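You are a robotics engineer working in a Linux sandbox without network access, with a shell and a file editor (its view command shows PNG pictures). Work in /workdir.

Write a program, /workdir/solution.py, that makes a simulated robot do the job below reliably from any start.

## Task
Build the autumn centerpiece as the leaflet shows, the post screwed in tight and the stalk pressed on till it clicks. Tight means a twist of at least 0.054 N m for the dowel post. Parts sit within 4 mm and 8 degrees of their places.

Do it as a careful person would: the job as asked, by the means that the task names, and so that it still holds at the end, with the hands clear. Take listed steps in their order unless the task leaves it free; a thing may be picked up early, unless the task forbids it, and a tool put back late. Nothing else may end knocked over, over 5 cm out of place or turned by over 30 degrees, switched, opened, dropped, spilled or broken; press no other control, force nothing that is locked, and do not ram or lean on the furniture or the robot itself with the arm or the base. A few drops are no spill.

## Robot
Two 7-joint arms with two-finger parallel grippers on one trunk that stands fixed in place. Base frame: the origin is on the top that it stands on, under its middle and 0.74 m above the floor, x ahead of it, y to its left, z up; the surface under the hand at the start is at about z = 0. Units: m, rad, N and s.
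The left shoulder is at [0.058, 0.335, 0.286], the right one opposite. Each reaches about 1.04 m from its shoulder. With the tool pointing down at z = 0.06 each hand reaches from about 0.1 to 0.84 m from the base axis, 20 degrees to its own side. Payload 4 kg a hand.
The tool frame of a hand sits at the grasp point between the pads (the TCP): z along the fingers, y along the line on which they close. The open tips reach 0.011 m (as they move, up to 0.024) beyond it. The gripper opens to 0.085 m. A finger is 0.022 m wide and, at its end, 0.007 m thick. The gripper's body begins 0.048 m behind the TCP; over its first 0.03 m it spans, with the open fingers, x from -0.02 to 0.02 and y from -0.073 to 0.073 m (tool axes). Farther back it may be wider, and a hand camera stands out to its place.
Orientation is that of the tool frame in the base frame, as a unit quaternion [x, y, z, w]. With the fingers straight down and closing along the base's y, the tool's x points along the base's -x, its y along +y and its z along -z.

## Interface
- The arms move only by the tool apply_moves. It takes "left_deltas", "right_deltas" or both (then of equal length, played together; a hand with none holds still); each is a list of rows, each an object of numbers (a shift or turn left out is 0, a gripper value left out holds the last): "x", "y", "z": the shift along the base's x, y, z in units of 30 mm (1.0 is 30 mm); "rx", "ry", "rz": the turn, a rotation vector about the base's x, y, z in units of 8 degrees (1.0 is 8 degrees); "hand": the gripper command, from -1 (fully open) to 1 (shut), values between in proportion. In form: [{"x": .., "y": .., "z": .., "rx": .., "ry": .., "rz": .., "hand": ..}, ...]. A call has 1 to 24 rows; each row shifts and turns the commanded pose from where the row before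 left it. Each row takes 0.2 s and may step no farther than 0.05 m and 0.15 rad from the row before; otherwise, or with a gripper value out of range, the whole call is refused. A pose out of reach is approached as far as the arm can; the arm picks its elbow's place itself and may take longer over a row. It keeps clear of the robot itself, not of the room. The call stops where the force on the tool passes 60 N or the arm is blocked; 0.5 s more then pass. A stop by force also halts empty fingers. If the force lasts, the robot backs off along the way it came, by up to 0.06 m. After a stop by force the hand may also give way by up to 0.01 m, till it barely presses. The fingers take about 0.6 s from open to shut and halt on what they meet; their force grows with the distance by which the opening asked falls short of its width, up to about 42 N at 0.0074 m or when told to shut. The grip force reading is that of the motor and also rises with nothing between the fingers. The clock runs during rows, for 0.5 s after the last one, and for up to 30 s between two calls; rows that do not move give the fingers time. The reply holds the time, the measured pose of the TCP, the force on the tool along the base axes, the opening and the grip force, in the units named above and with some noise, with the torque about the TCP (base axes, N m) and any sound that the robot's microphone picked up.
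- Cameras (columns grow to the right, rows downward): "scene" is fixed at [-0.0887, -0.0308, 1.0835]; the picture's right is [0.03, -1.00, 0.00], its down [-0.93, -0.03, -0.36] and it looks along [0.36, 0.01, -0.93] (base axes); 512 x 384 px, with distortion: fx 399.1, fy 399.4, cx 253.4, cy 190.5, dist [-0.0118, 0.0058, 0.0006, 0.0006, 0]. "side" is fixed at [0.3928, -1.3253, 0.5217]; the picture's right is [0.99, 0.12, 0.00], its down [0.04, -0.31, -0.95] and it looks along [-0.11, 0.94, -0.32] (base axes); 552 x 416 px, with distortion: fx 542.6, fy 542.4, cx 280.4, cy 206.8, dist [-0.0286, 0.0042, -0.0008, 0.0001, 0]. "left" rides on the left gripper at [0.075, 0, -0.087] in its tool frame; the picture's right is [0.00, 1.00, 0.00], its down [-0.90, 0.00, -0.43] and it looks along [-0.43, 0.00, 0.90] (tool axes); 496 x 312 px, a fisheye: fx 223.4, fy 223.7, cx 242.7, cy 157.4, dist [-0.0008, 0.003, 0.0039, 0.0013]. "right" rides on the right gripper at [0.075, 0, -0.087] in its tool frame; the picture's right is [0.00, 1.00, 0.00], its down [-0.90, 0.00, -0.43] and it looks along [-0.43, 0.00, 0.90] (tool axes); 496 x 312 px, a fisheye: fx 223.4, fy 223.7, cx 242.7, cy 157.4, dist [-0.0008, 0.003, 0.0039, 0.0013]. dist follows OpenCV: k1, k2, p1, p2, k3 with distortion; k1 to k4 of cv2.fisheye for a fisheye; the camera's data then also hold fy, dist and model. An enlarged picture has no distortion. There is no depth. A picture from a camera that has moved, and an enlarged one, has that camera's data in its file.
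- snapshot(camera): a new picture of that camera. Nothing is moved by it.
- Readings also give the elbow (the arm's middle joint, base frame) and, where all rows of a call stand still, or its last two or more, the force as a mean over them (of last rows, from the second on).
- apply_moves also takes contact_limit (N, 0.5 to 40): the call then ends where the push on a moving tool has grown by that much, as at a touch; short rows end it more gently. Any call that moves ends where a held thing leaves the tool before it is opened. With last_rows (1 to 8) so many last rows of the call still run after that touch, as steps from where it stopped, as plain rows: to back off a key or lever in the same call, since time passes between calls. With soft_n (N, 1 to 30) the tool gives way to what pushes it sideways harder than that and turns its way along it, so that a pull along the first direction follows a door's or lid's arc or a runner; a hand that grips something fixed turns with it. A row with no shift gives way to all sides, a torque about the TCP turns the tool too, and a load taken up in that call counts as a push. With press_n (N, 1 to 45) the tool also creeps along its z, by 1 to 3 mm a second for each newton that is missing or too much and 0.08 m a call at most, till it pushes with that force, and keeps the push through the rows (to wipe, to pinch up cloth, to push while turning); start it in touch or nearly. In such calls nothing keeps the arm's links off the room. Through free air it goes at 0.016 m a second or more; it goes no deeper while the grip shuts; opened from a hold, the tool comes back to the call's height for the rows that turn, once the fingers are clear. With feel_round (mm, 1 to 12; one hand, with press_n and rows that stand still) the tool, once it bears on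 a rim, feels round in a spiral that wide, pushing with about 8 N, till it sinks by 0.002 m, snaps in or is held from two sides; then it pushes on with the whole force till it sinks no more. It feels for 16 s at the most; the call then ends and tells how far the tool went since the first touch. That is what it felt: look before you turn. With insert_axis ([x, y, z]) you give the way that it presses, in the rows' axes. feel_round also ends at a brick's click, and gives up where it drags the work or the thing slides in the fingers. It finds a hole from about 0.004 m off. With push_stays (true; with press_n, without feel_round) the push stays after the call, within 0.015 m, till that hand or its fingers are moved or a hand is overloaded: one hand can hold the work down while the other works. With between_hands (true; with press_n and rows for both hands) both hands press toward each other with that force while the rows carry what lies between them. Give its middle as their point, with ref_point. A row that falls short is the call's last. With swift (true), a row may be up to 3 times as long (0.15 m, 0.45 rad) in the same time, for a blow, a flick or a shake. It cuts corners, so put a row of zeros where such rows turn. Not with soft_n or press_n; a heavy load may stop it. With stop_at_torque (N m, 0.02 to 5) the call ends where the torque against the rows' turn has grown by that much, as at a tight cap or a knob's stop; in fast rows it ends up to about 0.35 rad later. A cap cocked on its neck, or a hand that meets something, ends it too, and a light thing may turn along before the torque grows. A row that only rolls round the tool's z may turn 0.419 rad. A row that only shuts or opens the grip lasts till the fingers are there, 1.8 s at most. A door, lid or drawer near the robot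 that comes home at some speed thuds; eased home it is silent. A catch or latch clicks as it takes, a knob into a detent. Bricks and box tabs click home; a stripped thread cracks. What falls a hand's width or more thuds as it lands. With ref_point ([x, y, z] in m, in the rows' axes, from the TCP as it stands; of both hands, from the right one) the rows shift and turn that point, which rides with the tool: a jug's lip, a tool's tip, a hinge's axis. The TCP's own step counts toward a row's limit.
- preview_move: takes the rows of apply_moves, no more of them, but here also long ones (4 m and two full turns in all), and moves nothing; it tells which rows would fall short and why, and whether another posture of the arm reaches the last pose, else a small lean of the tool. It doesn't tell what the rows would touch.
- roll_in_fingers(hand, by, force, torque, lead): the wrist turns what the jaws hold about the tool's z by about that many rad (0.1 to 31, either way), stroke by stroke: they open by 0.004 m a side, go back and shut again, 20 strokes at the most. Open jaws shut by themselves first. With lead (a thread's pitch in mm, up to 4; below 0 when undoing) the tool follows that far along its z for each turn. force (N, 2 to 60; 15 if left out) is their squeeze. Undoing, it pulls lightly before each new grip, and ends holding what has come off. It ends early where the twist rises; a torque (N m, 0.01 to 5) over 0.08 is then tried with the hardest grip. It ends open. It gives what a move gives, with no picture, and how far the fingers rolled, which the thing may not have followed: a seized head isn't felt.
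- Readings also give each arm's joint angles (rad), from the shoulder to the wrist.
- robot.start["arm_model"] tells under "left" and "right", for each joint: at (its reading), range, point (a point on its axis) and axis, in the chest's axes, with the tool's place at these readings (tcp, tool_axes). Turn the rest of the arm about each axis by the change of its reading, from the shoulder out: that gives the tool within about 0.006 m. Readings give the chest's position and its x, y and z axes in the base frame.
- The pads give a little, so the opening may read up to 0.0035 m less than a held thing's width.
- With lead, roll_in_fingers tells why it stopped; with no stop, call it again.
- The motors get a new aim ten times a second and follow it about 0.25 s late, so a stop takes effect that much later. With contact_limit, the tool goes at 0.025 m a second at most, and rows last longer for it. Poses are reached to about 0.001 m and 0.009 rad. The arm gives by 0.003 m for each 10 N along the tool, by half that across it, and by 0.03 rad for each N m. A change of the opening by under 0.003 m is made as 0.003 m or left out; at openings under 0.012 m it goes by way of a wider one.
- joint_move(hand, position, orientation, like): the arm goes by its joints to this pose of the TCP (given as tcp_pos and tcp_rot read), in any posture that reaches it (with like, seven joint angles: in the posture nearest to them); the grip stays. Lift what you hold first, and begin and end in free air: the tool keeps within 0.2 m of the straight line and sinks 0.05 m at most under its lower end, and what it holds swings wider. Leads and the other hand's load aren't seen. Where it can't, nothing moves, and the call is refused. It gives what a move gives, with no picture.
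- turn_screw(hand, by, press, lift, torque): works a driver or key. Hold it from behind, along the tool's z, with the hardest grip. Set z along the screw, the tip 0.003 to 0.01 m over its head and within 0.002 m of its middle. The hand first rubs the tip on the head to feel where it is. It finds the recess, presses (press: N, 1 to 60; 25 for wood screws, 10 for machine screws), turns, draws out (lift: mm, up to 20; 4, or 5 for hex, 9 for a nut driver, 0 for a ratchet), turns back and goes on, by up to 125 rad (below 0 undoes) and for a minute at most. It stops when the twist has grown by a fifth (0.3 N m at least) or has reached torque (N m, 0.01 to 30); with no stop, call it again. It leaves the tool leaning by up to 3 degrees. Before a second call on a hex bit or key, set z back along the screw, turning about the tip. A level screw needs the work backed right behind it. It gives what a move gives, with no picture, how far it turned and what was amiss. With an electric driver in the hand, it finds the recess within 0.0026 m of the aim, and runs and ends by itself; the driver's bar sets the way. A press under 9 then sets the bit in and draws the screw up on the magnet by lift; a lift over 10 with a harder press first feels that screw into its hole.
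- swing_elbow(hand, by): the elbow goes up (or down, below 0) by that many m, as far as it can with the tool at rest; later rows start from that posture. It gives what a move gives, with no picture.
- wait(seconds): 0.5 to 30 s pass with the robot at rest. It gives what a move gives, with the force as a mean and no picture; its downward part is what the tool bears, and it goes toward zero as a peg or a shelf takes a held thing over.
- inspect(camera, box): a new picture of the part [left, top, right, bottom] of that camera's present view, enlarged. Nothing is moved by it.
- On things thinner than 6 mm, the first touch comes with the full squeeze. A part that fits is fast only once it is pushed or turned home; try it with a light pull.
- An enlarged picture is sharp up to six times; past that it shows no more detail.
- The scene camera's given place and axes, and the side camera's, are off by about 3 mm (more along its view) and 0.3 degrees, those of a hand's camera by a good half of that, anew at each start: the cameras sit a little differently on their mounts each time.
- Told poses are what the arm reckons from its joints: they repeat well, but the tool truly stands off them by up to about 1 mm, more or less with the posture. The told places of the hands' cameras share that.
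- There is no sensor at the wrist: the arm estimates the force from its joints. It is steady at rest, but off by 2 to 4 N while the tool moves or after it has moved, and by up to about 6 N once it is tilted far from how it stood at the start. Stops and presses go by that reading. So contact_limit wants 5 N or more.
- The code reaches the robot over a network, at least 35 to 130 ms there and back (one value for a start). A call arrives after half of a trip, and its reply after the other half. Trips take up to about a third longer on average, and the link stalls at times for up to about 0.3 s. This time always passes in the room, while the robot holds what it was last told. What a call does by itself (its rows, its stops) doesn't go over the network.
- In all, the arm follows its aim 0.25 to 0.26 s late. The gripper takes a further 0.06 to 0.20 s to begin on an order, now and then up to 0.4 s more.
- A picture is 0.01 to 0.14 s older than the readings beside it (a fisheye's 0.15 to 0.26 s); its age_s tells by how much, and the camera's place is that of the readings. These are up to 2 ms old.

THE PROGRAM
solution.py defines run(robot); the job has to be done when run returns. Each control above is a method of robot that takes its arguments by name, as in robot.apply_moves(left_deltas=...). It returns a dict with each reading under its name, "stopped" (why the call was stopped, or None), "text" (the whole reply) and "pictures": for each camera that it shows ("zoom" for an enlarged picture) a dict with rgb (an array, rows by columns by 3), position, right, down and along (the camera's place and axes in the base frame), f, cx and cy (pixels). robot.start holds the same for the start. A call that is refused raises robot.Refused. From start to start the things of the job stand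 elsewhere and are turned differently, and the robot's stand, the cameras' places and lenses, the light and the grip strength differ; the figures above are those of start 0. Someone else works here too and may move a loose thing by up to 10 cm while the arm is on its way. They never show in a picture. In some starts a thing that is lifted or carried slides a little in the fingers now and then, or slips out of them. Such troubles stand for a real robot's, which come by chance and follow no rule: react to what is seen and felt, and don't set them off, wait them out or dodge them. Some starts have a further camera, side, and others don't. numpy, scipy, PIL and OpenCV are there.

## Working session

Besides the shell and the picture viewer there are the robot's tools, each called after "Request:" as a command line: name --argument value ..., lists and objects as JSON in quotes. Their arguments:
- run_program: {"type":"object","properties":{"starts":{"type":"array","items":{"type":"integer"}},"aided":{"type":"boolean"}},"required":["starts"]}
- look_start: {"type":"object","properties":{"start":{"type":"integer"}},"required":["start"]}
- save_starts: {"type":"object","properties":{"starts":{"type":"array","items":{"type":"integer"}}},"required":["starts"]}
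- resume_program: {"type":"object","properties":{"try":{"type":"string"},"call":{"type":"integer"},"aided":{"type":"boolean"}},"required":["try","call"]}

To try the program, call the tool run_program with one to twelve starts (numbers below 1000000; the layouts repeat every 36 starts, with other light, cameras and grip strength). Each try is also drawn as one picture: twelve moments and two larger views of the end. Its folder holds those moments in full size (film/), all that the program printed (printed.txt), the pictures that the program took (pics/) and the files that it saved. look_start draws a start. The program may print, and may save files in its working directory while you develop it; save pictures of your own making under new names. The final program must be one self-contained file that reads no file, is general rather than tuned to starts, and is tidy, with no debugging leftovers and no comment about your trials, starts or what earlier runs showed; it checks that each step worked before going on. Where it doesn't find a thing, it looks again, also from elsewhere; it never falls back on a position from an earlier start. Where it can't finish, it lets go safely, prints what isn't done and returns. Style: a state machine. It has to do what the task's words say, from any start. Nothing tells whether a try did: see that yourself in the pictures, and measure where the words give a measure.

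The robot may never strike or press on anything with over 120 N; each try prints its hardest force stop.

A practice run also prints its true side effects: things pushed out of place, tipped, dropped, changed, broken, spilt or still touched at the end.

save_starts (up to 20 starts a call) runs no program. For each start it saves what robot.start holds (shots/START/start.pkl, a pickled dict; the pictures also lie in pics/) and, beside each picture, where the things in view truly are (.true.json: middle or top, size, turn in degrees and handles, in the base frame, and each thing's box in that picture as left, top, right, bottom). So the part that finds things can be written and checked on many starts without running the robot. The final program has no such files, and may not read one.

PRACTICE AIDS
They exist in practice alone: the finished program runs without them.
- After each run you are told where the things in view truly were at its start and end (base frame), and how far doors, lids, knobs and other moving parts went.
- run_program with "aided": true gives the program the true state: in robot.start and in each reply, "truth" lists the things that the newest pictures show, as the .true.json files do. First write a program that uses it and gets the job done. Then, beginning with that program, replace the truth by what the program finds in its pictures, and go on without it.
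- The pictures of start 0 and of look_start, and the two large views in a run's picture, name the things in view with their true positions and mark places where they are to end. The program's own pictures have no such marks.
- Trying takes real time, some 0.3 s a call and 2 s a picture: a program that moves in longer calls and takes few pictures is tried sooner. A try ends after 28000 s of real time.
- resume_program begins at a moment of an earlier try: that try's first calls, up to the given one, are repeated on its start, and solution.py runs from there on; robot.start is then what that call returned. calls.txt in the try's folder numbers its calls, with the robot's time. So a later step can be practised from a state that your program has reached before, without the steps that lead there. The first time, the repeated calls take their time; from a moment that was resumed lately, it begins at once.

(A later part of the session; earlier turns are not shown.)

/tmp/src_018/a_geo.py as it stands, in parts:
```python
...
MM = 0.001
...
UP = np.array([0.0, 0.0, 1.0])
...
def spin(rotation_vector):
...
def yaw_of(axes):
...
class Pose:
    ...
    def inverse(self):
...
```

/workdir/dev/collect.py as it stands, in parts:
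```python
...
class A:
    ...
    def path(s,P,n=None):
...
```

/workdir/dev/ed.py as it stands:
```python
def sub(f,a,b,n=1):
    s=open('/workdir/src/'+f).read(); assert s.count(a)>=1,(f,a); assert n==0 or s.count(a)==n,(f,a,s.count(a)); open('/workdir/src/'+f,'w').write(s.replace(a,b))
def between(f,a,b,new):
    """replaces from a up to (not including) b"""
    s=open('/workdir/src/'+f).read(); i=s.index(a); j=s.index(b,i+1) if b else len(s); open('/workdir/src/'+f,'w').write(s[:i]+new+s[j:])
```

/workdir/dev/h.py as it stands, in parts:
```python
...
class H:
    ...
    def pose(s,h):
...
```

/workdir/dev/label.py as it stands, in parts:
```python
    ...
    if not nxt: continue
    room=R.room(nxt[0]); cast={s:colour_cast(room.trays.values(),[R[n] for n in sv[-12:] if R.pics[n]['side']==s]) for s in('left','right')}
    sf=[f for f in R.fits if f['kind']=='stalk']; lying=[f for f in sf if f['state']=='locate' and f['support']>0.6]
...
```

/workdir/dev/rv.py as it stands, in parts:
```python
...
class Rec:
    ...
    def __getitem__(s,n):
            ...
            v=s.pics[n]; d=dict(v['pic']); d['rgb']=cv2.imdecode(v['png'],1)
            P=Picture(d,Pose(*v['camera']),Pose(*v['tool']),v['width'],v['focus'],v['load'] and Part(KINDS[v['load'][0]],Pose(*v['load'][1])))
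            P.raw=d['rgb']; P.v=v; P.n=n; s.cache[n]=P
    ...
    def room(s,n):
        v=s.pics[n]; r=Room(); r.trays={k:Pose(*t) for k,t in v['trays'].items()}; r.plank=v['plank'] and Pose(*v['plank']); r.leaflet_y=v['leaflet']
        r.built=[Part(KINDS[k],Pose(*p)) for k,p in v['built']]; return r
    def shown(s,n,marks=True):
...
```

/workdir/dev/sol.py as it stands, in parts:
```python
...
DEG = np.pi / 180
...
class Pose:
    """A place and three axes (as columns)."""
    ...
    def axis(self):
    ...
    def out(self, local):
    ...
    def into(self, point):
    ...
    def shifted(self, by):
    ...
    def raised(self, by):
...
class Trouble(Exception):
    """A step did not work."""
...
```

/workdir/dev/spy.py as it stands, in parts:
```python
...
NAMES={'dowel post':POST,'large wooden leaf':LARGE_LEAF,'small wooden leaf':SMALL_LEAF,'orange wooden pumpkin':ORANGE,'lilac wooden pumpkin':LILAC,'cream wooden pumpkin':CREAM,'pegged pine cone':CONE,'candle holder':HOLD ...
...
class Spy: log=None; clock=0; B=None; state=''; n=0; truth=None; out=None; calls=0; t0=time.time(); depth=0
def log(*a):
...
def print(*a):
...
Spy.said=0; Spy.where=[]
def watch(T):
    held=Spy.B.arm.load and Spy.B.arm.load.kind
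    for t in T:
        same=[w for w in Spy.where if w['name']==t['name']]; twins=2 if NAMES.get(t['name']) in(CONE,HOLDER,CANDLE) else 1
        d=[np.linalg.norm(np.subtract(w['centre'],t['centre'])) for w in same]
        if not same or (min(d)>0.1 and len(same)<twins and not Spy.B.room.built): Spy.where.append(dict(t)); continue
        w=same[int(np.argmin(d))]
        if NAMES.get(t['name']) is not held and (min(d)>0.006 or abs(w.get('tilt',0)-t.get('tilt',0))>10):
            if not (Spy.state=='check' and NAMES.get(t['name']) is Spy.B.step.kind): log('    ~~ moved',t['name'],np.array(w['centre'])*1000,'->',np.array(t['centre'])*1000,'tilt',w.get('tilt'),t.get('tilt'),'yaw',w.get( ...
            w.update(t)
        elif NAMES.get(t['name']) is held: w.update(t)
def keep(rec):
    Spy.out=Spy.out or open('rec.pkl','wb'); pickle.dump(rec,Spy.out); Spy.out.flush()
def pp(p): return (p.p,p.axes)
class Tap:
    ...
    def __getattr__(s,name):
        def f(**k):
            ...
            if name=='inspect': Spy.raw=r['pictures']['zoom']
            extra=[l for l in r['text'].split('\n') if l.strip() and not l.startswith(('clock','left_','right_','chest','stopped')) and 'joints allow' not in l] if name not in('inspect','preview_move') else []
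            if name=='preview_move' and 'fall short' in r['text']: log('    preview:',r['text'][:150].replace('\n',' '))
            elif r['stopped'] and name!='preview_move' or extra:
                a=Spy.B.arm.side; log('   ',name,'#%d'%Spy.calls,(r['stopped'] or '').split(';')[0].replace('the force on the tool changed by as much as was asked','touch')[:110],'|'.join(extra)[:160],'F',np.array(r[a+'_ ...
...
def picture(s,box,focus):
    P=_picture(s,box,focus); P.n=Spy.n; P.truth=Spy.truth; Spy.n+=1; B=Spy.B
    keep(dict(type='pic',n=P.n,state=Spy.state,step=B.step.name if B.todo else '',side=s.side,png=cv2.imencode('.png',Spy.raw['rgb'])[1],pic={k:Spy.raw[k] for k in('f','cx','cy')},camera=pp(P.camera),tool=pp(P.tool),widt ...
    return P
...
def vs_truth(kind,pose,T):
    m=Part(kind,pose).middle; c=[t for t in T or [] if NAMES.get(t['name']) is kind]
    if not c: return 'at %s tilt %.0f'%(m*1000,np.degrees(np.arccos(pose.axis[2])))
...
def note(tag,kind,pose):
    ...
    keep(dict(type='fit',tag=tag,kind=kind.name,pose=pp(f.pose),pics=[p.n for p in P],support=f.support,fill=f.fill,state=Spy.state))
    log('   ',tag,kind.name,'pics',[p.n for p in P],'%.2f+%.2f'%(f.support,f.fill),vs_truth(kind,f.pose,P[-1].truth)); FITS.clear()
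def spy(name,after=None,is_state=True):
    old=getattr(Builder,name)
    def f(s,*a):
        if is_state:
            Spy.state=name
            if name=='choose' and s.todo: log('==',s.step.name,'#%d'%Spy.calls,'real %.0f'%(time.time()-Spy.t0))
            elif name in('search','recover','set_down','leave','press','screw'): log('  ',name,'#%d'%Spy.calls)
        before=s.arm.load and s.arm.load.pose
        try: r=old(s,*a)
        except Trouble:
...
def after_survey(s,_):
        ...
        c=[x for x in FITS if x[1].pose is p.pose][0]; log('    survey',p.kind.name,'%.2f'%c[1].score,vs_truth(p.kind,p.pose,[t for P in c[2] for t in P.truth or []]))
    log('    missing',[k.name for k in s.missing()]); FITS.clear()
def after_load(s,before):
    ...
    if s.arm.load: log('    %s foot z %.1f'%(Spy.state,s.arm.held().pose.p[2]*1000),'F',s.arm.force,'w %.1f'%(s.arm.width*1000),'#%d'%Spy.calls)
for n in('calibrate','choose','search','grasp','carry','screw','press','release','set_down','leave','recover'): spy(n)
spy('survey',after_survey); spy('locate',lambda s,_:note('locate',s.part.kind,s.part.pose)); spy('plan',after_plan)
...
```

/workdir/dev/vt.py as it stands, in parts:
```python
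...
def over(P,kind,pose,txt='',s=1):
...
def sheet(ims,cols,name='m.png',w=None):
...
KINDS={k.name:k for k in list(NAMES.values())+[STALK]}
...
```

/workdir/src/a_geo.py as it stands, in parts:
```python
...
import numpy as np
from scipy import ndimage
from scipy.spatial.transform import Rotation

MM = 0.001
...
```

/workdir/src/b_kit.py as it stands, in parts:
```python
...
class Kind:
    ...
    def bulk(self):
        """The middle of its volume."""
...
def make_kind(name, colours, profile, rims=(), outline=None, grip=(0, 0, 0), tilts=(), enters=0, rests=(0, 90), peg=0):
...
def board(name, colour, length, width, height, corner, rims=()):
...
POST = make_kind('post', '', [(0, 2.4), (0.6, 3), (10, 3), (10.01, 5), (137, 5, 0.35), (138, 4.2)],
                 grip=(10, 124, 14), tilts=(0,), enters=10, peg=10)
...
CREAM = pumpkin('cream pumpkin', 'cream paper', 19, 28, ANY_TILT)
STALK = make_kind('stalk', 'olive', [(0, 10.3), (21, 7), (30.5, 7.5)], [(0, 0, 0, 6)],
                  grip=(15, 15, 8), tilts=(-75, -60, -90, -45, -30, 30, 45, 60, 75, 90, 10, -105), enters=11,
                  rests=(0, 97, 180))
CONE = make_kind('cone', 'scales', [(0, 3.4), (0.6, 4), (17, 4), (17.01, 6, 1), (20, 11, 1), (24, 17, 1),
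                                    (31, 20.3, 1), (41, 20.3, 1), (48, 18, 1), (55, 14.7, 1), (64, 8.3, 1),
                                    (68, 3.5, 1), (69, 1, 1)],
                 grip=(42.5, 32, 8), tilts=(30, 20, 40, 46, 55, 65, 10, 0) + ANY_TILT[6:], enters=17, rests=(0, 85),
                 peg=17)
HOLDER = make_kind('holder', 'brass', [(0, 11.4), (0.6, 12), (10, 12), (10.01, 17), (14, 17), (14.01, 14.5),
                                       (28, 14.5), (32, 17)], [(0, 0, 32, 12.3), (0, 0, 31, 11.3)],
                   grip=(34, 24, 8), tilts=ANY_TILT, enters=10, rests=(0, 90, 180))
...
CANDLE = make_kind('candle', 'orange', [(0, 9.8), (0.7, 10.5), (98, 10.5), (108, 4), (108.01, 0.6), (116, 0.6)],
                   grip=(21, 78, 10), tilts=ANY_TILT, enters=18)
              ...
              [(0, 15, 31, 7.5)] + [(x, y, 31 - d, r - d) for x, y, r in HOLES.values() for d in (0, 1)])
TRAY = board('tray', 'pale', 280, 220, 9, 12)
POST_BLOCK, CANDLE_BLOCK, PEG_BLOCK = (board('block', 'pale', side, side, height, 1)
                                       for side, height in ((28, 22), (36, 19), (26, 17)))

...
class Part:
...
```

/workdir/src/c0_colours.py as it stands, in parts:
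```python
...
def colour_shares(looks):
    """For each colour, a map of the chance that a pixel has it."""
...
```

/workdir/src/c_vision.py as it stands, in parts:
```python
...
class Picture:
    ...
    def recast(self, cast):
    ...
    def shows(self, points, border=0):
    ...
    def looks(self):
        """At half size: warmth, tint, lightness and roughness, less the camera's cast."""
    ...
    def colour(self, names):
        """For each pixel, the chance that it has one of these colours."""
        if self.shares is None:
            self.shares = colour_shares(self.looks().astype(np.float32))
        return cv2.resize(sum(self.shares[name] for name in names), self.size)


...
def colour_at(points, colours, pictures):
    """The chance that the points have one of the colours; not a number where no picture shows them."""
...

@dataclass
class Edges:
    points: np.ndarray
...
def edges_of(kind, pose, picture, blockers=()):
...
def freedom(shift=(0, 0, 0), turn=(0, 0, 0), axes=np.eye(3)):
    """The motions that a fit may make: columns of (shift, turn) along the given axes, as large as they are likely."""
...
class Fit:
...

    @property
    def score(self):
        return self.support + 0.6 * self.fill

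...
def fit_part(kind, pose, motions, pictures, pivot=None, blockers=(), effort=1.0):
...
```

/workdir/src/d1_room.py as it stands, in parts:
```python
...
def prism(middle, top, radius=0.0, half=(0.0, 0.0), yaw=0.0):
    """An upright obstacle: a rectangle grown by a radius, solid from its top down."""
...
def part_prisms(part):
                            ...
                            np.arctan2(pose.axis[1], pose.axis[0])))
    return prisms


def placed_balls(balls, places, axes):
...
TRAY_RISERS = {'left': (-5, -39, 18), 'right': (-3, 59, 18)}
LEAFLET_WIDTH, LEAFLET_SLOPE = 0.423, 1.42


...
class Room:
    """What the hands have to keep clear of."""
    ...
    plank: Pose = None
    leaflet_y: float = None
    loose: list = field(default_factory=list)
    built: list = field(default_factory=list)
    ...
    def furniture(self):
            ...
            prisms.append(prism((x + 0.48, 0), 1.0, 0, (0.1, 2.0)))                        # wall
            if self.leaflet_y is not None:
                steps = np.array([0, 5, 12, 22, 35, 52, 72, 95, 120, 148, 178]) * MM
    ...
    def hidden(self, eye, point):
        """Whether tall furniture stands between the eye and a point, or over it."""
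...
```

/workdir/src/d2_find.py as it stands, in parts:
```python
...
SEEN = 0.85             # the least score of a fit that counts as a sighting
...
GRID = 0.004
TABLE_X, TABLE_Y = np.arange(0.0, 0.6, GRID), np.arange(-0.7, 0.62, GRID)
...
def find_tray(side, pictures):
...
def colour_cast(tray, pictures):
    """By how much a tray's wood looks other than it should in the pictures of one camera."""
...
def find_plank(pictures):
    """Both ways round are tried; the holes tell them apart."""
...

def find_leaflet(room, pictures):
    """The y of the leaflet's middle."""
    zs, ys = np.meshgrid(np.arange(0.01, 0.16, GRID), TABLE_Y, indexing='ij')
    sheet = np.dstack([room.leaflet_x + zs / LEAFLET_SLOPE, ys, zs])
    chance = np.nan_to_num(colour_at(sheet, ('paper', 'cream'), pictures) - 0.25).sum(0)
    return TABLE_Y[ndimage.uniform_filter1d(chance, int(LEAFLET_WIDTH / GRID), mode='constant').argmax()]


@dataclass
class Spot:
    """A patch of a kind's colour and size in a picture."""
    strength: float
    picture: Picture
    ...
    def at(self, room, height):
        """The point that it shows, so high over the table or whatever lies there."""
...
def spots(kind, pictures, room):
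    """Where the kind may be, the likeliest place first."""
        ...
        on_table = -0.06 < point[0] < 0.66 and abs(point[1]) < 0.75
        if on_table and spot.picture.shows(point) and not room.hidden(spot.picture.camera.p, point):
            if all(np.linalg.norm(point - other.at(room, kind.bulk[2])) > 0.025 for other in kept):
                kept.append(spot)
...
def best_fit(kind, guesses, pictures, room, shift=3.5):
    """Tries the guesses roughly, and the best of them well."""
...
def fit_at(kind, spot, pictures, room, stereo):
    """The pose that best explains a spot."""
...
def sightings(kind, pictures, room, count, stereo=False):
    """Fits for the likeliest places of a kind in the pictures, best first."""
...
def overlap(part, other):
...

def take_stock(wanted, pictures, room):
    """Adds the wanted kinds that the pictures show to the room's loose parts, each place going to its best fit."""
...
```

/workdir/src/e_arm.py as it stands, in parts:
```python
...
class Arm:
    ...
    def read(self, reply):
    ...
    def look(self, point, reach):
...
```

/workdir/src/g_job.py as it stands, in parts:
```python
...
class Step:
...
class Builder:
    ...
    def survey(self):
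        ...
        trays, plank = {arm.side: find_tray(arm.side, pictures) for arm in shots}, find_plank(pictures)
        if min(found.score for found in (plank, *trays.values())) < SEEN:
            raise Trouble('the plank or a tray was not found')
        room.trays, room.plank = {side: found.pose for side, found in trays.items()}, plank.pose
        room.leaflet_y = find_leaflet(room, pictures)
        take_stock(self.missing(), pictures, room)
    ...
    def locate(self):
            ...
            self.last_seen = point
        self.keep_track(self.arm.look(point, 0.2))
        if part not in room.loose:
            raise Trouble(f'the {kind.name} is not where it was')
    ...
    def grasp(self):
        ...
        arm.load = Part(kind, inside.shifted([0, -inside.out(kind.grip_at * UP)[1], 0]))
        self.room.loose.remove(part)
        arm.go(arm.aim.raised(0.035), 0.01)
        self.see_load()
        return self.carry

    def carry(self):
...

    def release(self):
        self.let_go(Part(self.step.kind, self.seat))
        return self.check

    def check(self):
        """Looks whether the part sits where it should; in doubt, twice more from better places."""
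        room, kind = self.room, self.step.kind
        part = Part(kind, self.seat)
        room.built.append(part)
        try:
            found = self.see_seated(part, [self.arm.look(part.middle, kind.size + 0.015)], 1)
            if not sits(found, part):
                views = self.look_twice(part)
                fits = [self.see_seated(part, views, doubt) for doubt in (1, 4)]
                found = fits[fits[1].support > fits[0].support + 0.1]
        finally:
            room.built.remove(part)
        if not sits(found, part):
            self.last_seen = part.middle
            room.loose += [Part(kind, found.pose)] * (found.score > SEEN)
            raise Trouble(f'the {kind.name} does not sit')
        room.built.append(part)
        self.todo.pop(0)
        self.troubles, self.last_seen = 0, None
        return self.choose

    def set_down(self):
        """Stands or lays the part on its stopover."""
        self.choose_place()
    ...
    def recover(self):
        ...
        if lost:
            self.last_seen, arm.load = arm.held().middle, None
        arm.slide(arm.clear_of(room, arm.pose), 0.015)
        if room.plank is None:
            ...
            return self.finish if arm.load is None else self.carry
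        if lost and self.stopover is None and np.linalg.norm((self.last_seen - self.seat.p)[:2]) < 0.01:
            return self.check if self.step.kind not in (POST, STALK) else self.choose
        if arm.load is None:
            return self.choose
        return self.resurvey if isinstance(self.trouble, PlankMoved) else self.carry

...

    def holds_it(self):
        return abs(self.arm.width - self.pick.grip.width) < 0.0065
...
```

```bash
cd /workdir; python3 - <<'E'
import sys; sys.path.insert(0,'dev')
from ed import *
g='g_job.py'
sub(g,"""        self.room.loose.remove(part)
        arm.go(arm.aim.raised(0.035), 0.01)
""","""        self.room.loose.remove(part)
        if kind in (POST, STALK) and self.at_seat(part) and self.stopover is None:
            return self.lower if kind is POST else self.press
        arm.go(arm.aim.raised(0.035), 0.01)
""")
between(g,"    def release(self):","    def set_down(self):",'''    def release(self):
        """The post and the stalk were checked by their twist and click; the others get a look."""
        self.let_go(Part(self.step.kind, self.seat))
        return self.done if self.step.kind in (POST, STALK) else self.check

    def check(self):
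        """Looks whether the part sits where it should; in doubt, twice more from better places."""
        room, kind = self.room, self.step.kind
        part = Part(kind, self.seat)
        room.loose.append(part)
        self.part = part
        found = self.see_seated(part, [self.arm.look(part.middle, kind.size + 0.015)], 1)
        if not sits(found, part):
            views = self.look_twice(part)
            fits = [self.see_seated(part, views, doubt) for doubt in (1, 4)]
            found = fits[int(fits[1].support > fits[0].support + 0.1)]
        if not sits(found, part):
            raise Trouble(f'the {kind.name} does not sit')
        room.loose.remove(part)
        return self.done

    def done(self):
        self.room.built.append(Part(self.step.kind, self.seat))
        self.todo.pop(0)
        self.troubles, self.last_seen = 0, None
        return self.choose

''')
sub(g,"""            self.last_seen, arm.load = arm.held().middle, None
""","""            self.part, self.last_seen, arm.load = arm.held(), arm.held().middle, None
""")
sub(g,"""        if lost and self.stopover is None and np.linalg.norm((self.last_seen - self.seat.p)[:2]) < 0.01:
            return self.check if self.step.kind not in (POST, STALK) else self.choose
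""","""        if lost and self.stopover is None and np.linalg.norm((self.last_seen - self.seat.p)[:2]) < 0.01:
            if self.step.kind not in (POST, STALK):
                return self.check
            room.loose.append(Part(self.step.kind, self.seat.raised(0.003)))
""")
sub(g,"            self.part, self.last_seen, arm.load = arm.held(), arm.held().middle, None\n","            self.last_seen, arm.load = arm.held().middle, None\n")
sub(g,"""    def holds_it(self):""","""    def at_seat(self, part):
        off = self.seat.into(part.pose.p)
        return np.hypot(*off[:2]) < 0.004 and off[2] < 0.009 and part.pose.axis[2] > np.cos(8 * DEG)

    def holds_it(self):""")
s=open('dev/spy.py').read()
a=s.index('def watch(T):'); b=s.index('def keep(rec)')
s=s[:a]+'''def watch(T):
    B=Spy.B; busy=B.todo and Spy.state not in('choose','locate','search','survey','plan') and B.step.kind
    for t in T:
        kind=NAMES.get(t['name']); same=[w for w in Spy.where if w['name']==t['name']]; twins=2 if kind in(CONE,HOLDER,CANDLE) else 1
        d=[np.linalg.norm(np.subtract(w['centre'],t['centre'])) for w in same]
        if not same or (min(d)>0.03 and len(same)<twins): Spy.where.append(dict(t)); continue
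        if kind is busy and (B.arm.load or Spy.state!='grasp'):
            if min(d)>0.003: min(same,key=lambda w:w.get('age',1e9) if twins>1 and 'age' in w and w['step']==B.step.name else 1e6+np.linalg.norm(np.subtract(w['centre'],B.part.middle))).update(t,age=0,step=B.step.name)
            continue
        w=same[int(np.argmin(d))]
        if min(d)>0.006 or abs(w.get('tilt',0)-t.get('tilt',0))>10:
            if not any(p.kind is kind and np.linalg.norm(p.middle-t['centre'])<0.006 for p in B.room.built): log('    ~~ moved',t['name'],np.array(w['centre'])*1000,'->',np.array(t['centre'])*1000,'tilt',w.get('tilt'),t.get('tilt'),'yaw',w.get('yaw'),t.get('yaw'))
            w.update(t)
'''+s[b:]
s=s.replace("""and 'joints allow' not in l]""","""and not any(w in l for w in('joints allow','head pan','hardest press')) and name!='swing_elbow']""")
s=s.replace("""            elif r['stopped'] and name!='preview_move' or extra:""","""            elif name=='joint_move': log('    joint_move #%d'%Spy.calls,r['stopped'])
            elif r['stopped'] and name not in('preview_move','swing_elbow') or extra:""")
s=s.replace("side=s.side,png=","side=s.side,cast=s.cast,loose=[(p.kind.name,pp(p.pose)) for p in B.room.loose],png=")
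s=s.replace("m=Part(kind,pose).middle;","m=pose.out([0,0,0.054 if kind is CANDLE else kind.height/2]);")
s=s.replace("def f(s,*a):\n        if is_state","def f(s,*a,**k):\n        if is_state").replace("try: r=old(s,*a)","try: r=old(s,*a,**k)")
s=s.replace("'search','recover','set_down'","'search','resurvey','recover','set_down'").replace("for n in('calibrate','choose','search',","for n in('calibrate','done','resurvey','choose','search',")
s=s.replace("log('    missing',[k.name for k in s.missing()])","log('    missing',[k.name for k in s.missing()],'cast',s.left.cast*100,s.right.cast*100)")
s=s.replace("'%.2f+%.2f'%(f.support,f.fill)","'%.2f(%.2f)+%.2f'%(f.support,f.weakest,f.fill)")
open('dev/spy.py','w').write(s)
s=open('dev/rv.py').read()
s=s.replace("Pose(*v['load'][1])))","Pose(*v['load'][1])),v.get('cast',0.0))").replace("for k,p in v['built']]; return r","for k,p in v['built']]; r.loose=[Part(KINDS[k],Pose(*p)) for k,p in v.get('loose',[])]; return r")
open('dev/rv.py','w').write(s)
s=open('dev/label.py').read()
s=s.replace("colour_cast(room.trays.values(),","colour_cast(room.trays[s],")
open('dev/label.py','w').write(s)
E
python3 dev/build.py; cat dev/truth.py | head -30
cat > dev/osurvey.py <<'E'
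# offline survey on recorded pictures
import sys; sys.path.insert(0,'/workdir/dev')
from rv import *
for r in sys.argv[1:]:
    R=Rec(r); t0=time.time()
    sv=[n for n,v in R.pics.items() if v['state']=='survey']
    first=[sv[0]]
    for n in sv[1:]:
        if len(first)>=8 and np.linalg.norm(R.pics[n]['tool'][0][1]-R.pics[sv[0]]['tool'][0][1])<0.005 and R.pics[n]['side']=='right': break
        first.append(n)
    P=[R[n] for n in first]; T=[t for p in P for t in p.v['truth'] or []]
    for p in P: p.recast(0.0)
    for s in('left','right'):
        own=[p for p in P if p.v['side']==s]; c=colour_cast(find_tray(s,P).pose,own)
        for p in own: p.recast(c)
    trays={s:find_tray(s,P) for s in('left','right')}; plank=find_plank(P)
    room=Room({s:f.pose for s,f in trays.items()},plank.pose); room.leaflet_y=find_leaflet(room,P)
    take_stock([s.kind for s in STEPS],P,room); out=[]
    for p in room.loose:
        m=p.pose.out([0,0,0.054 if p.kind is CANDLE else p.kind.height/2]); c=[t for t in T if NAMES.get(t['name']) is p.kind]; tilt=np.degrees(np.arccos(np.clip(p.pose.axis[2],-1,1)))
        if not c: out.append('%s at %s tilt %.0f'%(p.kind.name,np.round(m*1000),tilt)); continue
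        t=min(c,key=lambda t:np.linalg.norm(m-t['centre'])); e=np.linalg.norm(m-t['centre'])*1000
        if e>7 or (abs(tilt-t['tilt'])>12 and 'pumpkin' not in p.kind.name): out.append('%s off %.0f tilt %.0f/%d'%(p.kind.name,e,tilt,t['tilt']))
    k=[s.kind for s in STEPS]
    for p in room.loose: k.remove(p.kind)
    print(r,len(P),'boards',' '.join('%.2f'%f.score for f in(plank,*trays.values())),'leaflet %.0f'%(room.leaflet_y*1000),out,'MISSING',[x.name for x in k],'%.0fs'%(time.time()-t0),flush=True)
E
(python3 dev/osurvey.py 018_start0 018_start3 018_start4 018_start5 018_start6 > /tmp/o1.out 2>&1 &) ; timeout 560 python3 dev/osurvey.py 018_start7 018_start8 018_start9 018_start10 018_start11; cat /tmp/o1.out
```

```text
from sol import *
import json,glob
NAMES={'dowel post':POST,'large wooden leaf':LARGE_LEAF,'small wooden leaf':SMALL_LEAF,'orange wooden pumpkin':ORANGE,'lilac wooden pumpkin':LILAC,'cream wooden pumpkin':CREAM,'pegged pine cone':CONE,'candle holder':HOLDER,'red silk dahlia':RED,'yellow silk dahlia':YELLOW,'pink silk dahlia':PINK,'dinner candle':CANDLE}
def things(n):
    out={}
    for f in glob.glob(f'/workdir/shots/{n%36}/pics/*.true.json'):
        for t in json.load(open(f))['things']: out[(t['name'],tuple(t['centre']))]=t
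    return list(out.values())
def part_of(t):
    k=NAMES[t['name']]; ax=spin(t['yaw']*DEG*UP)
    if t['tilt'] not in (0,180): ax=ax@spin([0,t['tilt']*DEG,0])
    return Part(k,Pose(np.array(t['centre'])-ax[:,2]*k.height/2,ax))
def room_of(n):
    T=things(n); room=Room()
    post=[t for t in T if t['name']=='dowel post'][0]; off=np.array(post['centre'])-[0.445,0.28,0]; off[2]=0
    room.trays={'left':Pose(np.array([0.349,0.282,0])+off),'right':Pose(np.array([0.35,-0.33,0])+off)}
    room.leaflet_y=off[1]-(0.14 if n==0 else 0.0)
    for t in T:
        if t['name']=='centerpiece plank': room.plank=Pose([*t['centre'][:2],0],spin(t['yaw']*DEG*UP))
        elif t['name'] in NAMES: room.loose.append(part_of(t))
    return room
018_start7 10 boards 1.49 1.29 1.14 leaflet 144 ['stalk at [ 309. -279.   14.] tilt 96', 'cone off 8 tilt 0/0', 'orange pumpkin off 12 tilt 38/0'] MISSING [] 30s
018_start8 10 boards 1.10 0.99 1.30 leaflet -88 ['stalk at [ 344. -456.   15.] tilt 100'] MISSING [] 40s
018_start9 10 boards 1.70 1.03 1.55 leaflet -180 ['cream pumpkin off 180 tilt 34/0', 'stalk at [ 547. -583.    9.] tilt 89'] MISSING ['holder'] 52s
018_start10 10 boards 1.48 0.90 1.37 leaflet -76 ['stalk at [ 340. -399.   24.] tilt 0'] MISSING [] 36s
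018_start11 12 boards 1.39 1.12 1.29 leaflet 56 ['stalk at [ 431. -269.   15.] tilt 96'] MISSING ['holder'] 30s
018_start0 12 boards 1.63 1.16 1.40 leaflet -144 ['stalk at [ 318. -368.   16.] tilt 97'] MISSING [] 35s
018_start3 10 boards 1.62 1.04 1.16 leaflet -96 ['stalk at [ 487. -339.   15.] tilt 90'] MISSING [] 36s
018_start4 12 boards 1.46 1.22 1.33 leaflet -36 ['stalk at [ 309. -423.   17.] tilt 98'] MISSING [] 44s
018_start5 10 boards 1.43 1.04 1.16 leaflet -104 ['stalk at [ 513. -511.    7.] tilt 95', 'holder off 7 tilt 84/34'] MISSING [] 36s
018_start6 12 boards 1.48 0.95 1.41 leaflet -4 ['stalk at [ 427. -427.   16.] tilt 92'] MISSING [] 33s
```

```bash
cd /workdir; cat > /tmp/t.py <<'E'
import sys; sys.path.insert(0,'/workdir/dev')
from rv import *
ims=[]
for r in ('018_start10','018_start9'):
    R=Rec(r); sv=[n for n,v in R.pics.items() if v['state']=='survey']; P=[R[n] for n in sv]
    for s in('left','right'):
        own=[p for p in P if p.v['side']==s]; c=colour_cast(find_tray(s,P).pose,own)
        for p in own: p.recast(c)
    f=find_tray('left',P); print(f.support,f.weakest,f.fill,f.pose.p)
    V=sorted(P,key=lambda p:-len(edges_of(TRAY,f.pose,p).points))[:2]
    for p in V: ims.append(over(p,TRAY,f.pose))
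    ims.append(np.dstack([V[0].colour(('pale',))*255]*3).astype('u1'))
    T={(t['name'],tuple(t['centre'])):t['tilt'] for p in P for t in p.v['truth'] if 'holder' in t['name'] or 'cream' in t['name']}; print(T)
sheet(ims,3,w=520)
E
python3 /tmp/t.py
```

```text
0.6049551553551765 0.4611272597496615 0.4885323351013911 [0.35 0.23 0.  ]
{('cream wooden pumpkin', (0.466, 0.169, 0.023)): 0, ('candle holder', (0.115, 0.2, 0.016)): 0, ('candle holder', (0.287, -0.334, 0.025)): 0}
0.679969452924488 0.6085192991939543 0.5794583769618841 [0.35 0.13 0.  ]
{('cream wooden pumpkin', (0.415, 0.06, 0.023)): 0, ('candle holder', (0.252, 0.13, 0.025)): 0, ('candle holder', (0.36, -0.533, 0.025)): 0}
```

View /workdir/m.png

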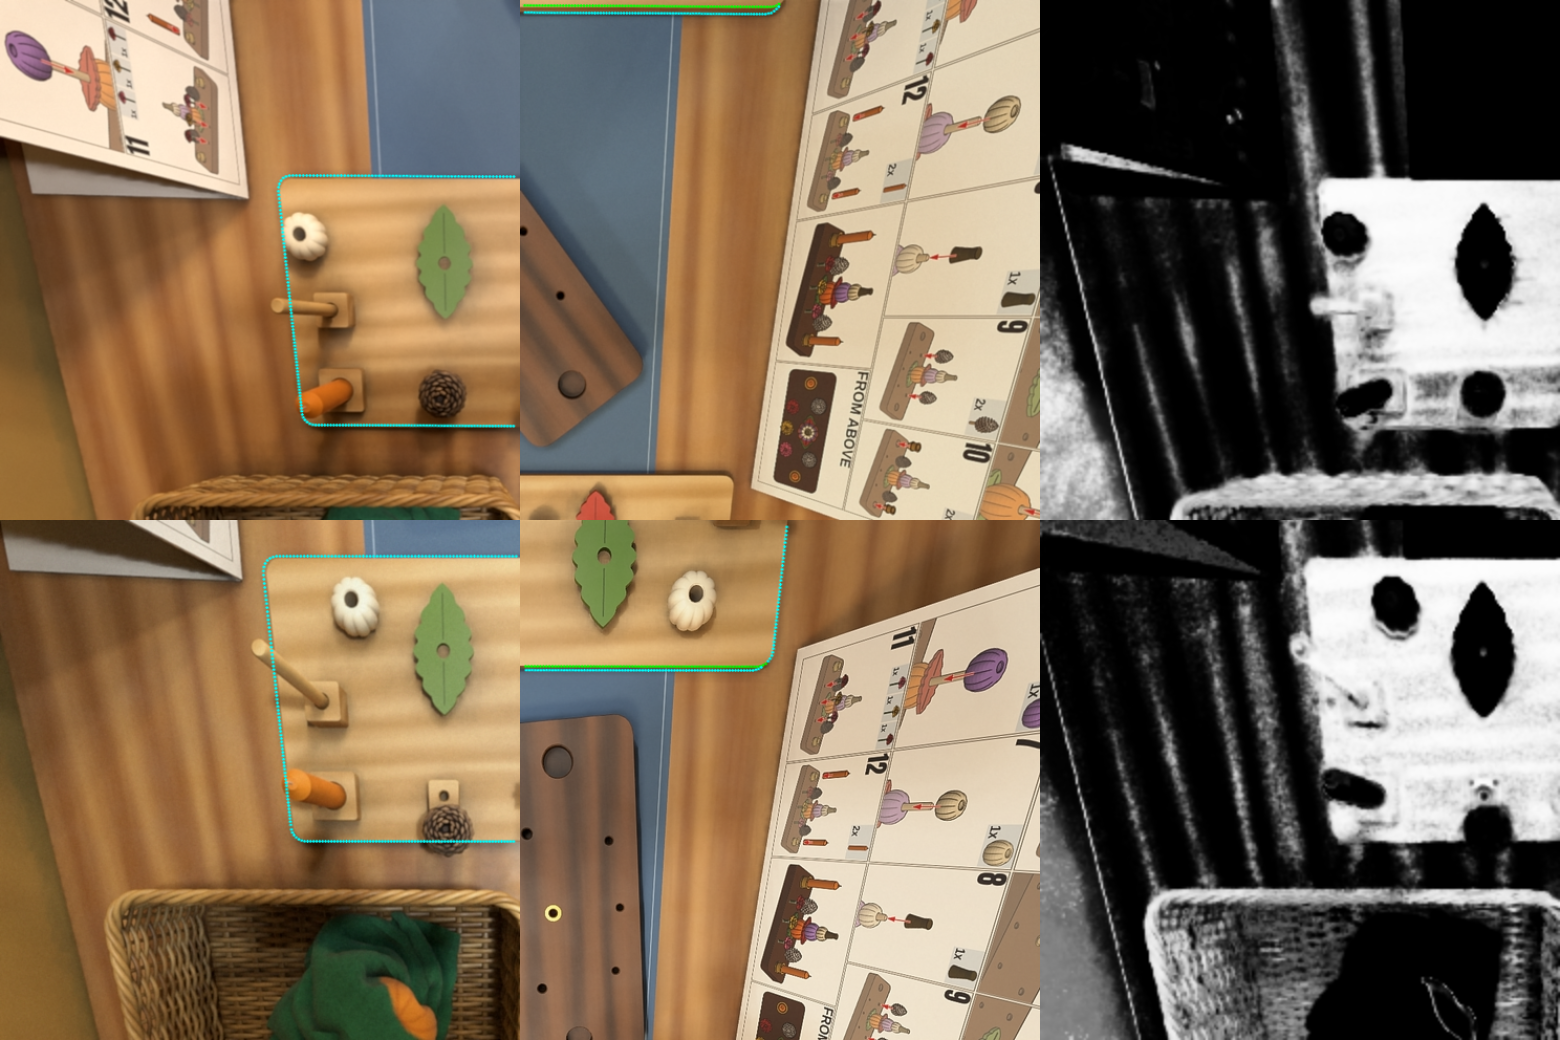

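```bash
cd /workdir; cat > /tmp/t.py <<'E'
import sys; sys.path.insert(0,'/workdir/dev')
from rv import *
ims=[]
for r,kinds in (('018_start9',(CREAM,HOLDER)),('018_start11',(HOLDER,))):
    R=Rec(r); sv=[n for n,v in R.pics.items() if v['state']=='survey']; P=[R[n] for n in sv]
    for s in('left','right'):
        own=[p for p in P if p.v['side']==s]; c=colour_cast(find_tray(s,P).pose,own); print(c)
        for p in own: p.recast(c)
    room=R.room(sv[-1]+1)
    print({(t['name'],tuple(t['centre'])):t['tilt'] for p in P for t in p.v['truth'] if 'holder' in t['name'] or 'cream' in t['name']})
    for k in kinds:
        for i,sp in enumerate(spots(k,P,room)[:6]):
            f=fit_at(k,sp,P,room,False); print(k.name,'%.2f'%sp.strength,sp.at(room,0.015)*1000,'%.2f+%.2f'%(f.support,f.fill))
            c=sp.pixel.astype(int); im=cv2.copyMakeBorder(over(sp.picture,k,f.pose),70,70,70,70,0)[c[1]:c[1]+140,c[0]:c[0]+140]; ims.append(cv2.resize(im,(200,200)))
        while len(ims)%6: ims.append(ims[0]*0)
sheet(ims,6)
E
python3 /tmp/t.py
```

```text
[-0.05 -0.02  0.03  0.  ]
[-0.03 -0.03  0.14  0.  ]
{('cream wooden pumpkin', (0.415, 0.06, 0.023)): 0, ('candle holder', (0.252, 0.13, 0.025)): 0, ('candle holder', (0.36, -0.533, 0.025)): 0}
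cream pumpkin 0.38 [411.5   63.87  24.  ] 0.96+0.86
cream pumpkin 0.35 [252.55 129.49  24.  ] 1.10+0.76
cream pumpkin 0.29 [ 503.49 -372.9    15.  ] 0.71+0.70
cream pumpkin 0.28 [ 508.63 -254.09   15.  ] 0.63+0.80
cream pumpkin 0.28 [517.36  20.74  15.  ] 0.43+0.74
cream pumpkin 0.28 [ 506.52 -183.73   15.  ] 0.34+0.53
holder 0.34 [ 360.52 -526.71   24.  ] 0.95+0.72
holder 0.26 [252.25 125.51  24.  ] 0.59+0.48
holder 0.10 [  34.45 -520.18   15.  ] 0.17+0.18
[ 0.01 -0.01 -0.04  0.  ]
[-0.02 -0.04  0.1   0.  ]
{('cream wooden pumpkin', (0.419, 0.282, 0.023)): 0, ('candle holder', (0.251, 0.431, 0.025)): 0, ('candle holder', (0.438, -0.423, 0.017)): 90}
holder 0.35 [ 437.59 -424.12   15.  ] 0.66+0.70
holder 0.15 [ 242.96 -253.01   24.  ] 0.17+0.29
holder 0.14 [ 241.36 -284.88   24.  ] 0.53+0.31
holder 0.08 [ 300.93 -173.81   24.  ] -0.01+0.11
holder 0.04 [251.4  430.67  24.  ] 0.74+0.72
holder 0.01 [ 245.92 -312.29   24.  ] 0.43+0.25
```

View /workdir/m.png

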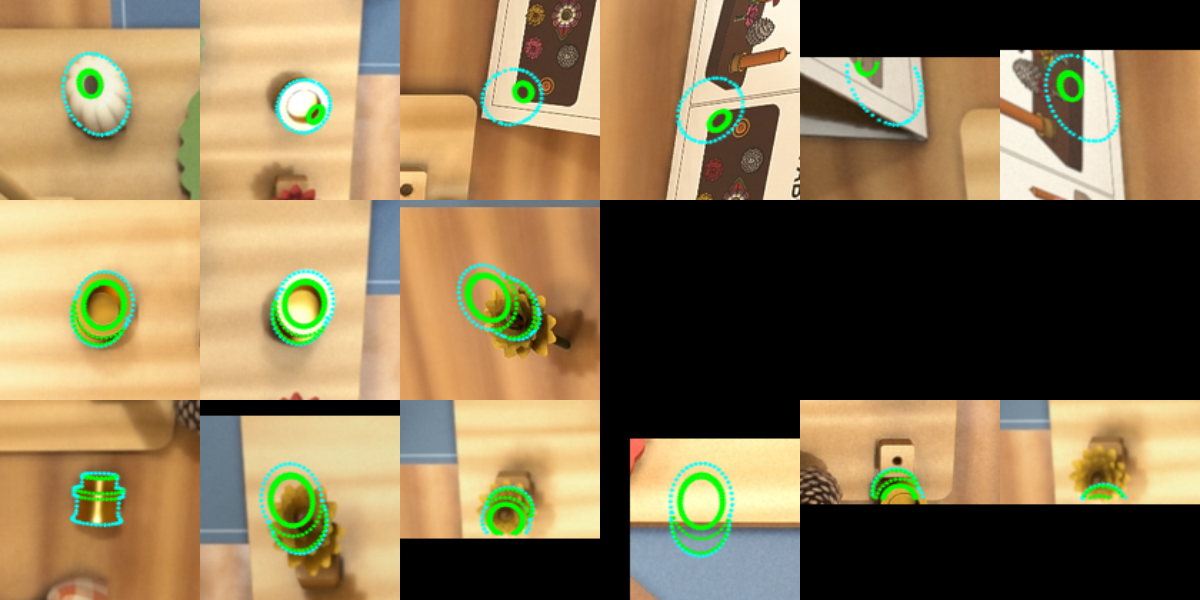

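```bash
cd /workdir; python3 - <<'E'
import sys; sys.path.insert(0,'dev')
from ed import *
sub('a_geo.py',"from scipy import ndimage\n","from scipy import ndimage\nfrom scipy.optimize import linear_sum_assignment\n")
sub('b_kit.py',"make_kind('holder', 'brass', [","make_kind('holder', 'brass glare', [")
sub('b_kit.py',"""                                       (28, 14.5), (32, 17)]""","""                                             (28, 14.5), (32, 17)]""")
sub('b_kit.py',"TRAY = board('tray', 'pale', 280, 220, 9, 12)\n","TRAY = board('tray', 'pale', 280, 220, 9, 12)\nLEAFLET = board('leaflet', 'paper cream', 423, 300, 1, 1)\n")
sub('c_vision.py',"""            self.shares = colour_shares(self.looks().astype(np.float32))
        return cv2.resize(sum(self.shares[name] for name in names), self.size)""","""            self.shares = colour_shares(self.looks().astype(np.float32))
            self.shares['glare'] = cv2.resize(np.clip((self.tones[..., 2] - 5.53) / 0.03, 0, 1), self.size // 2)
        return cv2.resize(np.minimum(sum(self.shares[name] for name in names), 1), self.size)""")
sub('d1_room.py',"LEAFLET_WIDTH, LEAFLET_SLOPE = 0.423, 1.42\n","""LEAFLET_SLOPE = 1.42
SHEET = Pose([0, 0, 0], spin([0, -np.arctan(LEAFLET_SLOPE), 0]) @ spin(-np.pi / 2 * UP)) @ Pose([0, LEAFLET.width / 2, 0])
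""")
sub('d1_room.py',"    leaflet_y: float = None\n","    leaflet: Pose = None                          # of the middle of its front edge\n")
between('d1_room.py',"    @property\n    def leaflet_x","    @property\n    def shelf_y","")
between('d1_room.py',"            if self.leaflet_y is not None:","        return prisms\n\n    def obstacles","""        if self.leaflet is not None:
            steps = np.array([0, 5, 12, 22, 35, 52, 72, 95, 120, 148, 178]) * MM
            prisms += [prism(self.leaflet.out([0.1 + front, 0, 0]), 0.003 + LEAFLET_SLOPE * back, 0,
                             (0.1, LEAFLET.radius + 0.002), yaw_of(self.leaflet.axes))
                       for front, back in zip(steps, steps[1:])]
""")
between('d2_find.py',"def find_leaflet","@dataclass\nclass Spot",'''def find_leaflet(room, pictures):
    """The leaflet leans back from behind the trays."""
    x = np.mean([tray.p[0] for tray in room.trays.values()]) + 0.163
    zs, ys = np.meshgrid(np.arange(0.01, 0.16, GRID), TABLE_Y, indexing='ij')
    chance = np.nan_to_num(colour_at(np.dstack([x + zs / LEAFLET_SLOPE, ys, zs]), LEAFLET.colours, pictures) - 0.25)
    y = TABLE_Y[ndimage.uniform_filter1d(chance.sum(0), int(2 * LEAFLET.radius / GRID), mode='constant').argmax()]
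    rough = Pose([x, y, 0])
    found = fit_part(LEAFLET, rough @ SHEET, freedom((10, 8, 0), (0, 0, 2)), pictures, rough.p)
    return found.pose @ SHEET.inverse() if found.support > 0.6 else rough


''')
sub('d2_find.py',"""        if on_table and spot.picture.shows(point) and not room.hidden(spot.picture.camera.p, point):
""","""        printed = kind.bulk[2] < 0.025 and spot.shows(Part(LEAFLET, room.leaflet @ SHEET))
        if on_table and not printed and spot.picture.shows(point) and not room.hidden(spot.picture.camera.p, point):
""")
between('d2_find.py',"def take_stock",None,'''def news(kind, pictures, room, count):
    """The sightings of a kind at places where nothing is known to lie that explains the pictures as well."""
    alike = [other for other in room.loose + room.mirages if other.kind is kind]
    for found in sightings(kind, pictures, room, count):
        part = Part(kind, found.pose)
        if not any(overlap(part, other) for other in room.built + alike):
            rivals = (best_fit(other.kind, [other.pose], pictures, room) for other in room.loose if overlap(part, other))
            if all(rival.score < found.score - 0.1 for rival in rivals):
                yield found.score, part


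def take_stock(wanted, pictures, room):
    """Adds the wanted kinds that the pictures show to the room's loose parts, explaining as many places as it can."""
    fits = [pair for kind in dict.fromkeys(wanted) for pair in news(kind, pictures, room, wanted.count(kind) + 2)]
    places = []
    for score, part in sorted(fits, key=lambda pair: -pair[0]):
        place = next((place for place in places if any(overlap(part, other) for _, other in place.values())), None)
        if place is None:
            places.append({part.kind: (score, part)})
        else:
            place.setdefault(part.kind, (score, part))
    worth = np.reshape([[place[kind][0] - 0.7 if kind in place else 0 for place in places] for kind in wanted],
                       (len(wanted), len(places)))
    for row, column in zip(*linear_sum_assignment(worth, maximize=True)):
        if worth[row, column] > 0:
            part = places[column][wanted[row]][1]
            room.mirages += [other for other in room.loose if overlap(part, other)]
            room.loose = [other for other in room.loose if not overlap(part, other)] + [part]
''')
g='g_job.py'
sub(g,"room.leaflet_y = find_leaflet","room.leaflet = find_leaflet")
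sub(g,"if min(found.score for found in (plank, *trays.values())) < SEEN:","if plank.score < SEEN or min(found.score for found in trays.values()) < SEEN - 0.15:")
sub(g,"""        self.keep_track(self.arm.look(point, 0.2))
""","""        take_stock(self.missing(), self.views, room)
        self.keep_track(self.arm.look(point, 0.2))
""")
s=open('dev/spy.py').read(); s=s.replace("leaflet=B.room.leaflet_y","leaflet=B.room.leaflet and pp(B.room.leaflet)"); open('dev/spy.py','w').write(s)
s=open('dev/rv.py').read(); s=s.replace("r.leaflet_y=v['leaflet']","r.leaflet=Pose(*v['leaflet']) if isinstance(v['leaflet'],tuple) else v['leaflet'] and Pose([r.trays['left'].p[0]+0.165,v['leaflet'],0])"); open('dev/rv.py','w').write(s)
s=open('dev/label.py').read(); s=s.replace("room.leaflet_y","room.leaflet.p[1]"); open('dev/label.py','w').write(s)
s=open('dev/truth.py').read(); s=s.replace("room.leaflet_y=off[1]-(0.14 if n==0 else 0.0)","room.leaflet=Pose([0.512+off[0],off[1]-(0.14 if n==0 else 0.0),0])"); open('dev/truth.py','w').write(s)
s=open('dev/osurvey.py').read(); s=s.replace("room.leaflet_y=find","room.leaflet=find").replace("'leaflet %.0f'%(room.leaflet_y*1000)","'leaflet',np.round((room.leaflet.p-room.trays['left'].p)*1000),'%.1f'%(yaw_of(room.leaflet.axes)/DEG)"); open('dev/osurvey.py','w').write(s)
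E
python3 dev/build.py; cat > /tmp/t.py <<'E'
import sys; sys.path.insert(0,'/workdir/dev')
from rv import *
ims=[]
for r in ('018_start10','018_start9','018_start7'):
    R=Rec(r); sv=[n for n,v in R.pics.items() if v['state']=='survey']; P=[R[n] for n in sv]; room=R.room(sv[-1]+1)
    L=find_leaflet(room,P); f=fit_part(LEAFLET,L@SHEET,freedom((1,1,0)),P); print(L.p-room.trays['left'].p,yaw_of(L.axes)/DEG,f.support)
    V=sorted(P,key=lambda p:-len(edges_of(LEAFLET,f.pose,p).points))[:2]
    for p in V: ims.append(over(p,LEAFLET,f.pose))
sheet(ims,6,w=300)
E
python3 /tmp/t.py
```

```text
[ 0.17 -0.3  -0.  ] -1.372631509793952 0.9146831651233882
[ 0.15 -0.31  0.  ] -2.1094659579111057 0.8721102421198169
[ 0.15 -0.28  0.  ] -0.2124447864857002 0.7641784936623285
```

View /workdir/m.png

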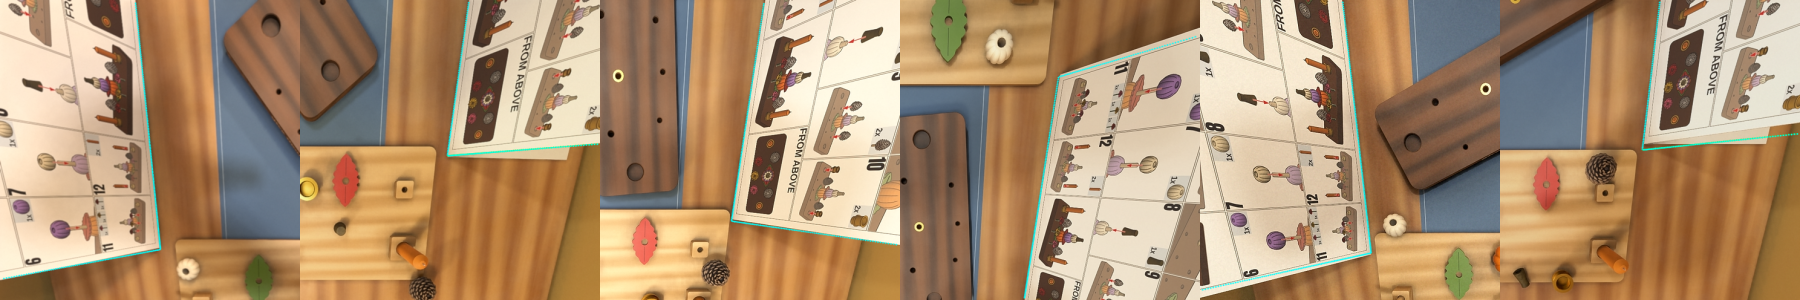

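```bash
cd /workdir; cat > /tmp/t.py <<'E'
import sys; sys.path.insert(0,'/workdir/dev')
from rv import *
for r in ('018_start10','018_start9','018_start7','018_start0'):
    R=Rec(r); sv=[n for n,v in R.pics.items() if v['state']=='survey']; P=[R[n] for n in sv]; room=R.room(sv[-1]+1)
    L=find_leaflet(room,P); out=[]
    for w in (412,416,420,424):
      for dy in (-0.006,0.006):
        k=board('l','paper cream',w,300,0.3,1); f=fit_part(k,(L@SHEET).shifted([0,dy,0]),freedom((6,6,1),(0,3,2)),P,L.p,effort=2); q=f.pose@SHEET.inverse()
        out.append((f.support,w,(q.p-room.trays['left'].p)*1000,np.tan(np.arccos(f.pose.axis[2])),yaw_of(q.axes)/DEG))
    for o in sorted(out,key=lambda o:-o[0])[:2]: print(r,'%.2f'%o[0],o[1],o[2],'slope %.2f yaw %.1f'%o[3:])
E
python3 /tmp/t.py
```

```text
018_start10 1.09 420 [ 165.42 -304.74    0.6 ] slope 1.71 yaw -1.4
018_start10 1.09 420 [ 165.47 -304.76    0.53] slope 1.72 yaw -1.3
018_start9 1.02 420 [ 155.01 -307.02    0.62] slope 1.86 yaw -2.1
018_start9 1.01 420 [ 154.93 -307.02    0.69] slope 1.87 yaw -2.0
018_start7 1.05 416 [ 150.74 -279.22    1.98] slope 1.79 yaw -0.2
018_start7 1.04 416 [ 150.86 -279.28    1.89] slope 1.79 yaw -0.1
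018_start0 1.00 424 [ 167.54 -421.74    2.71] slope 1.82 yaw -0.9
018_start0 1.00 424 [ 168.   -421.76    2.76] slope 1.83 yaw -0.9
```

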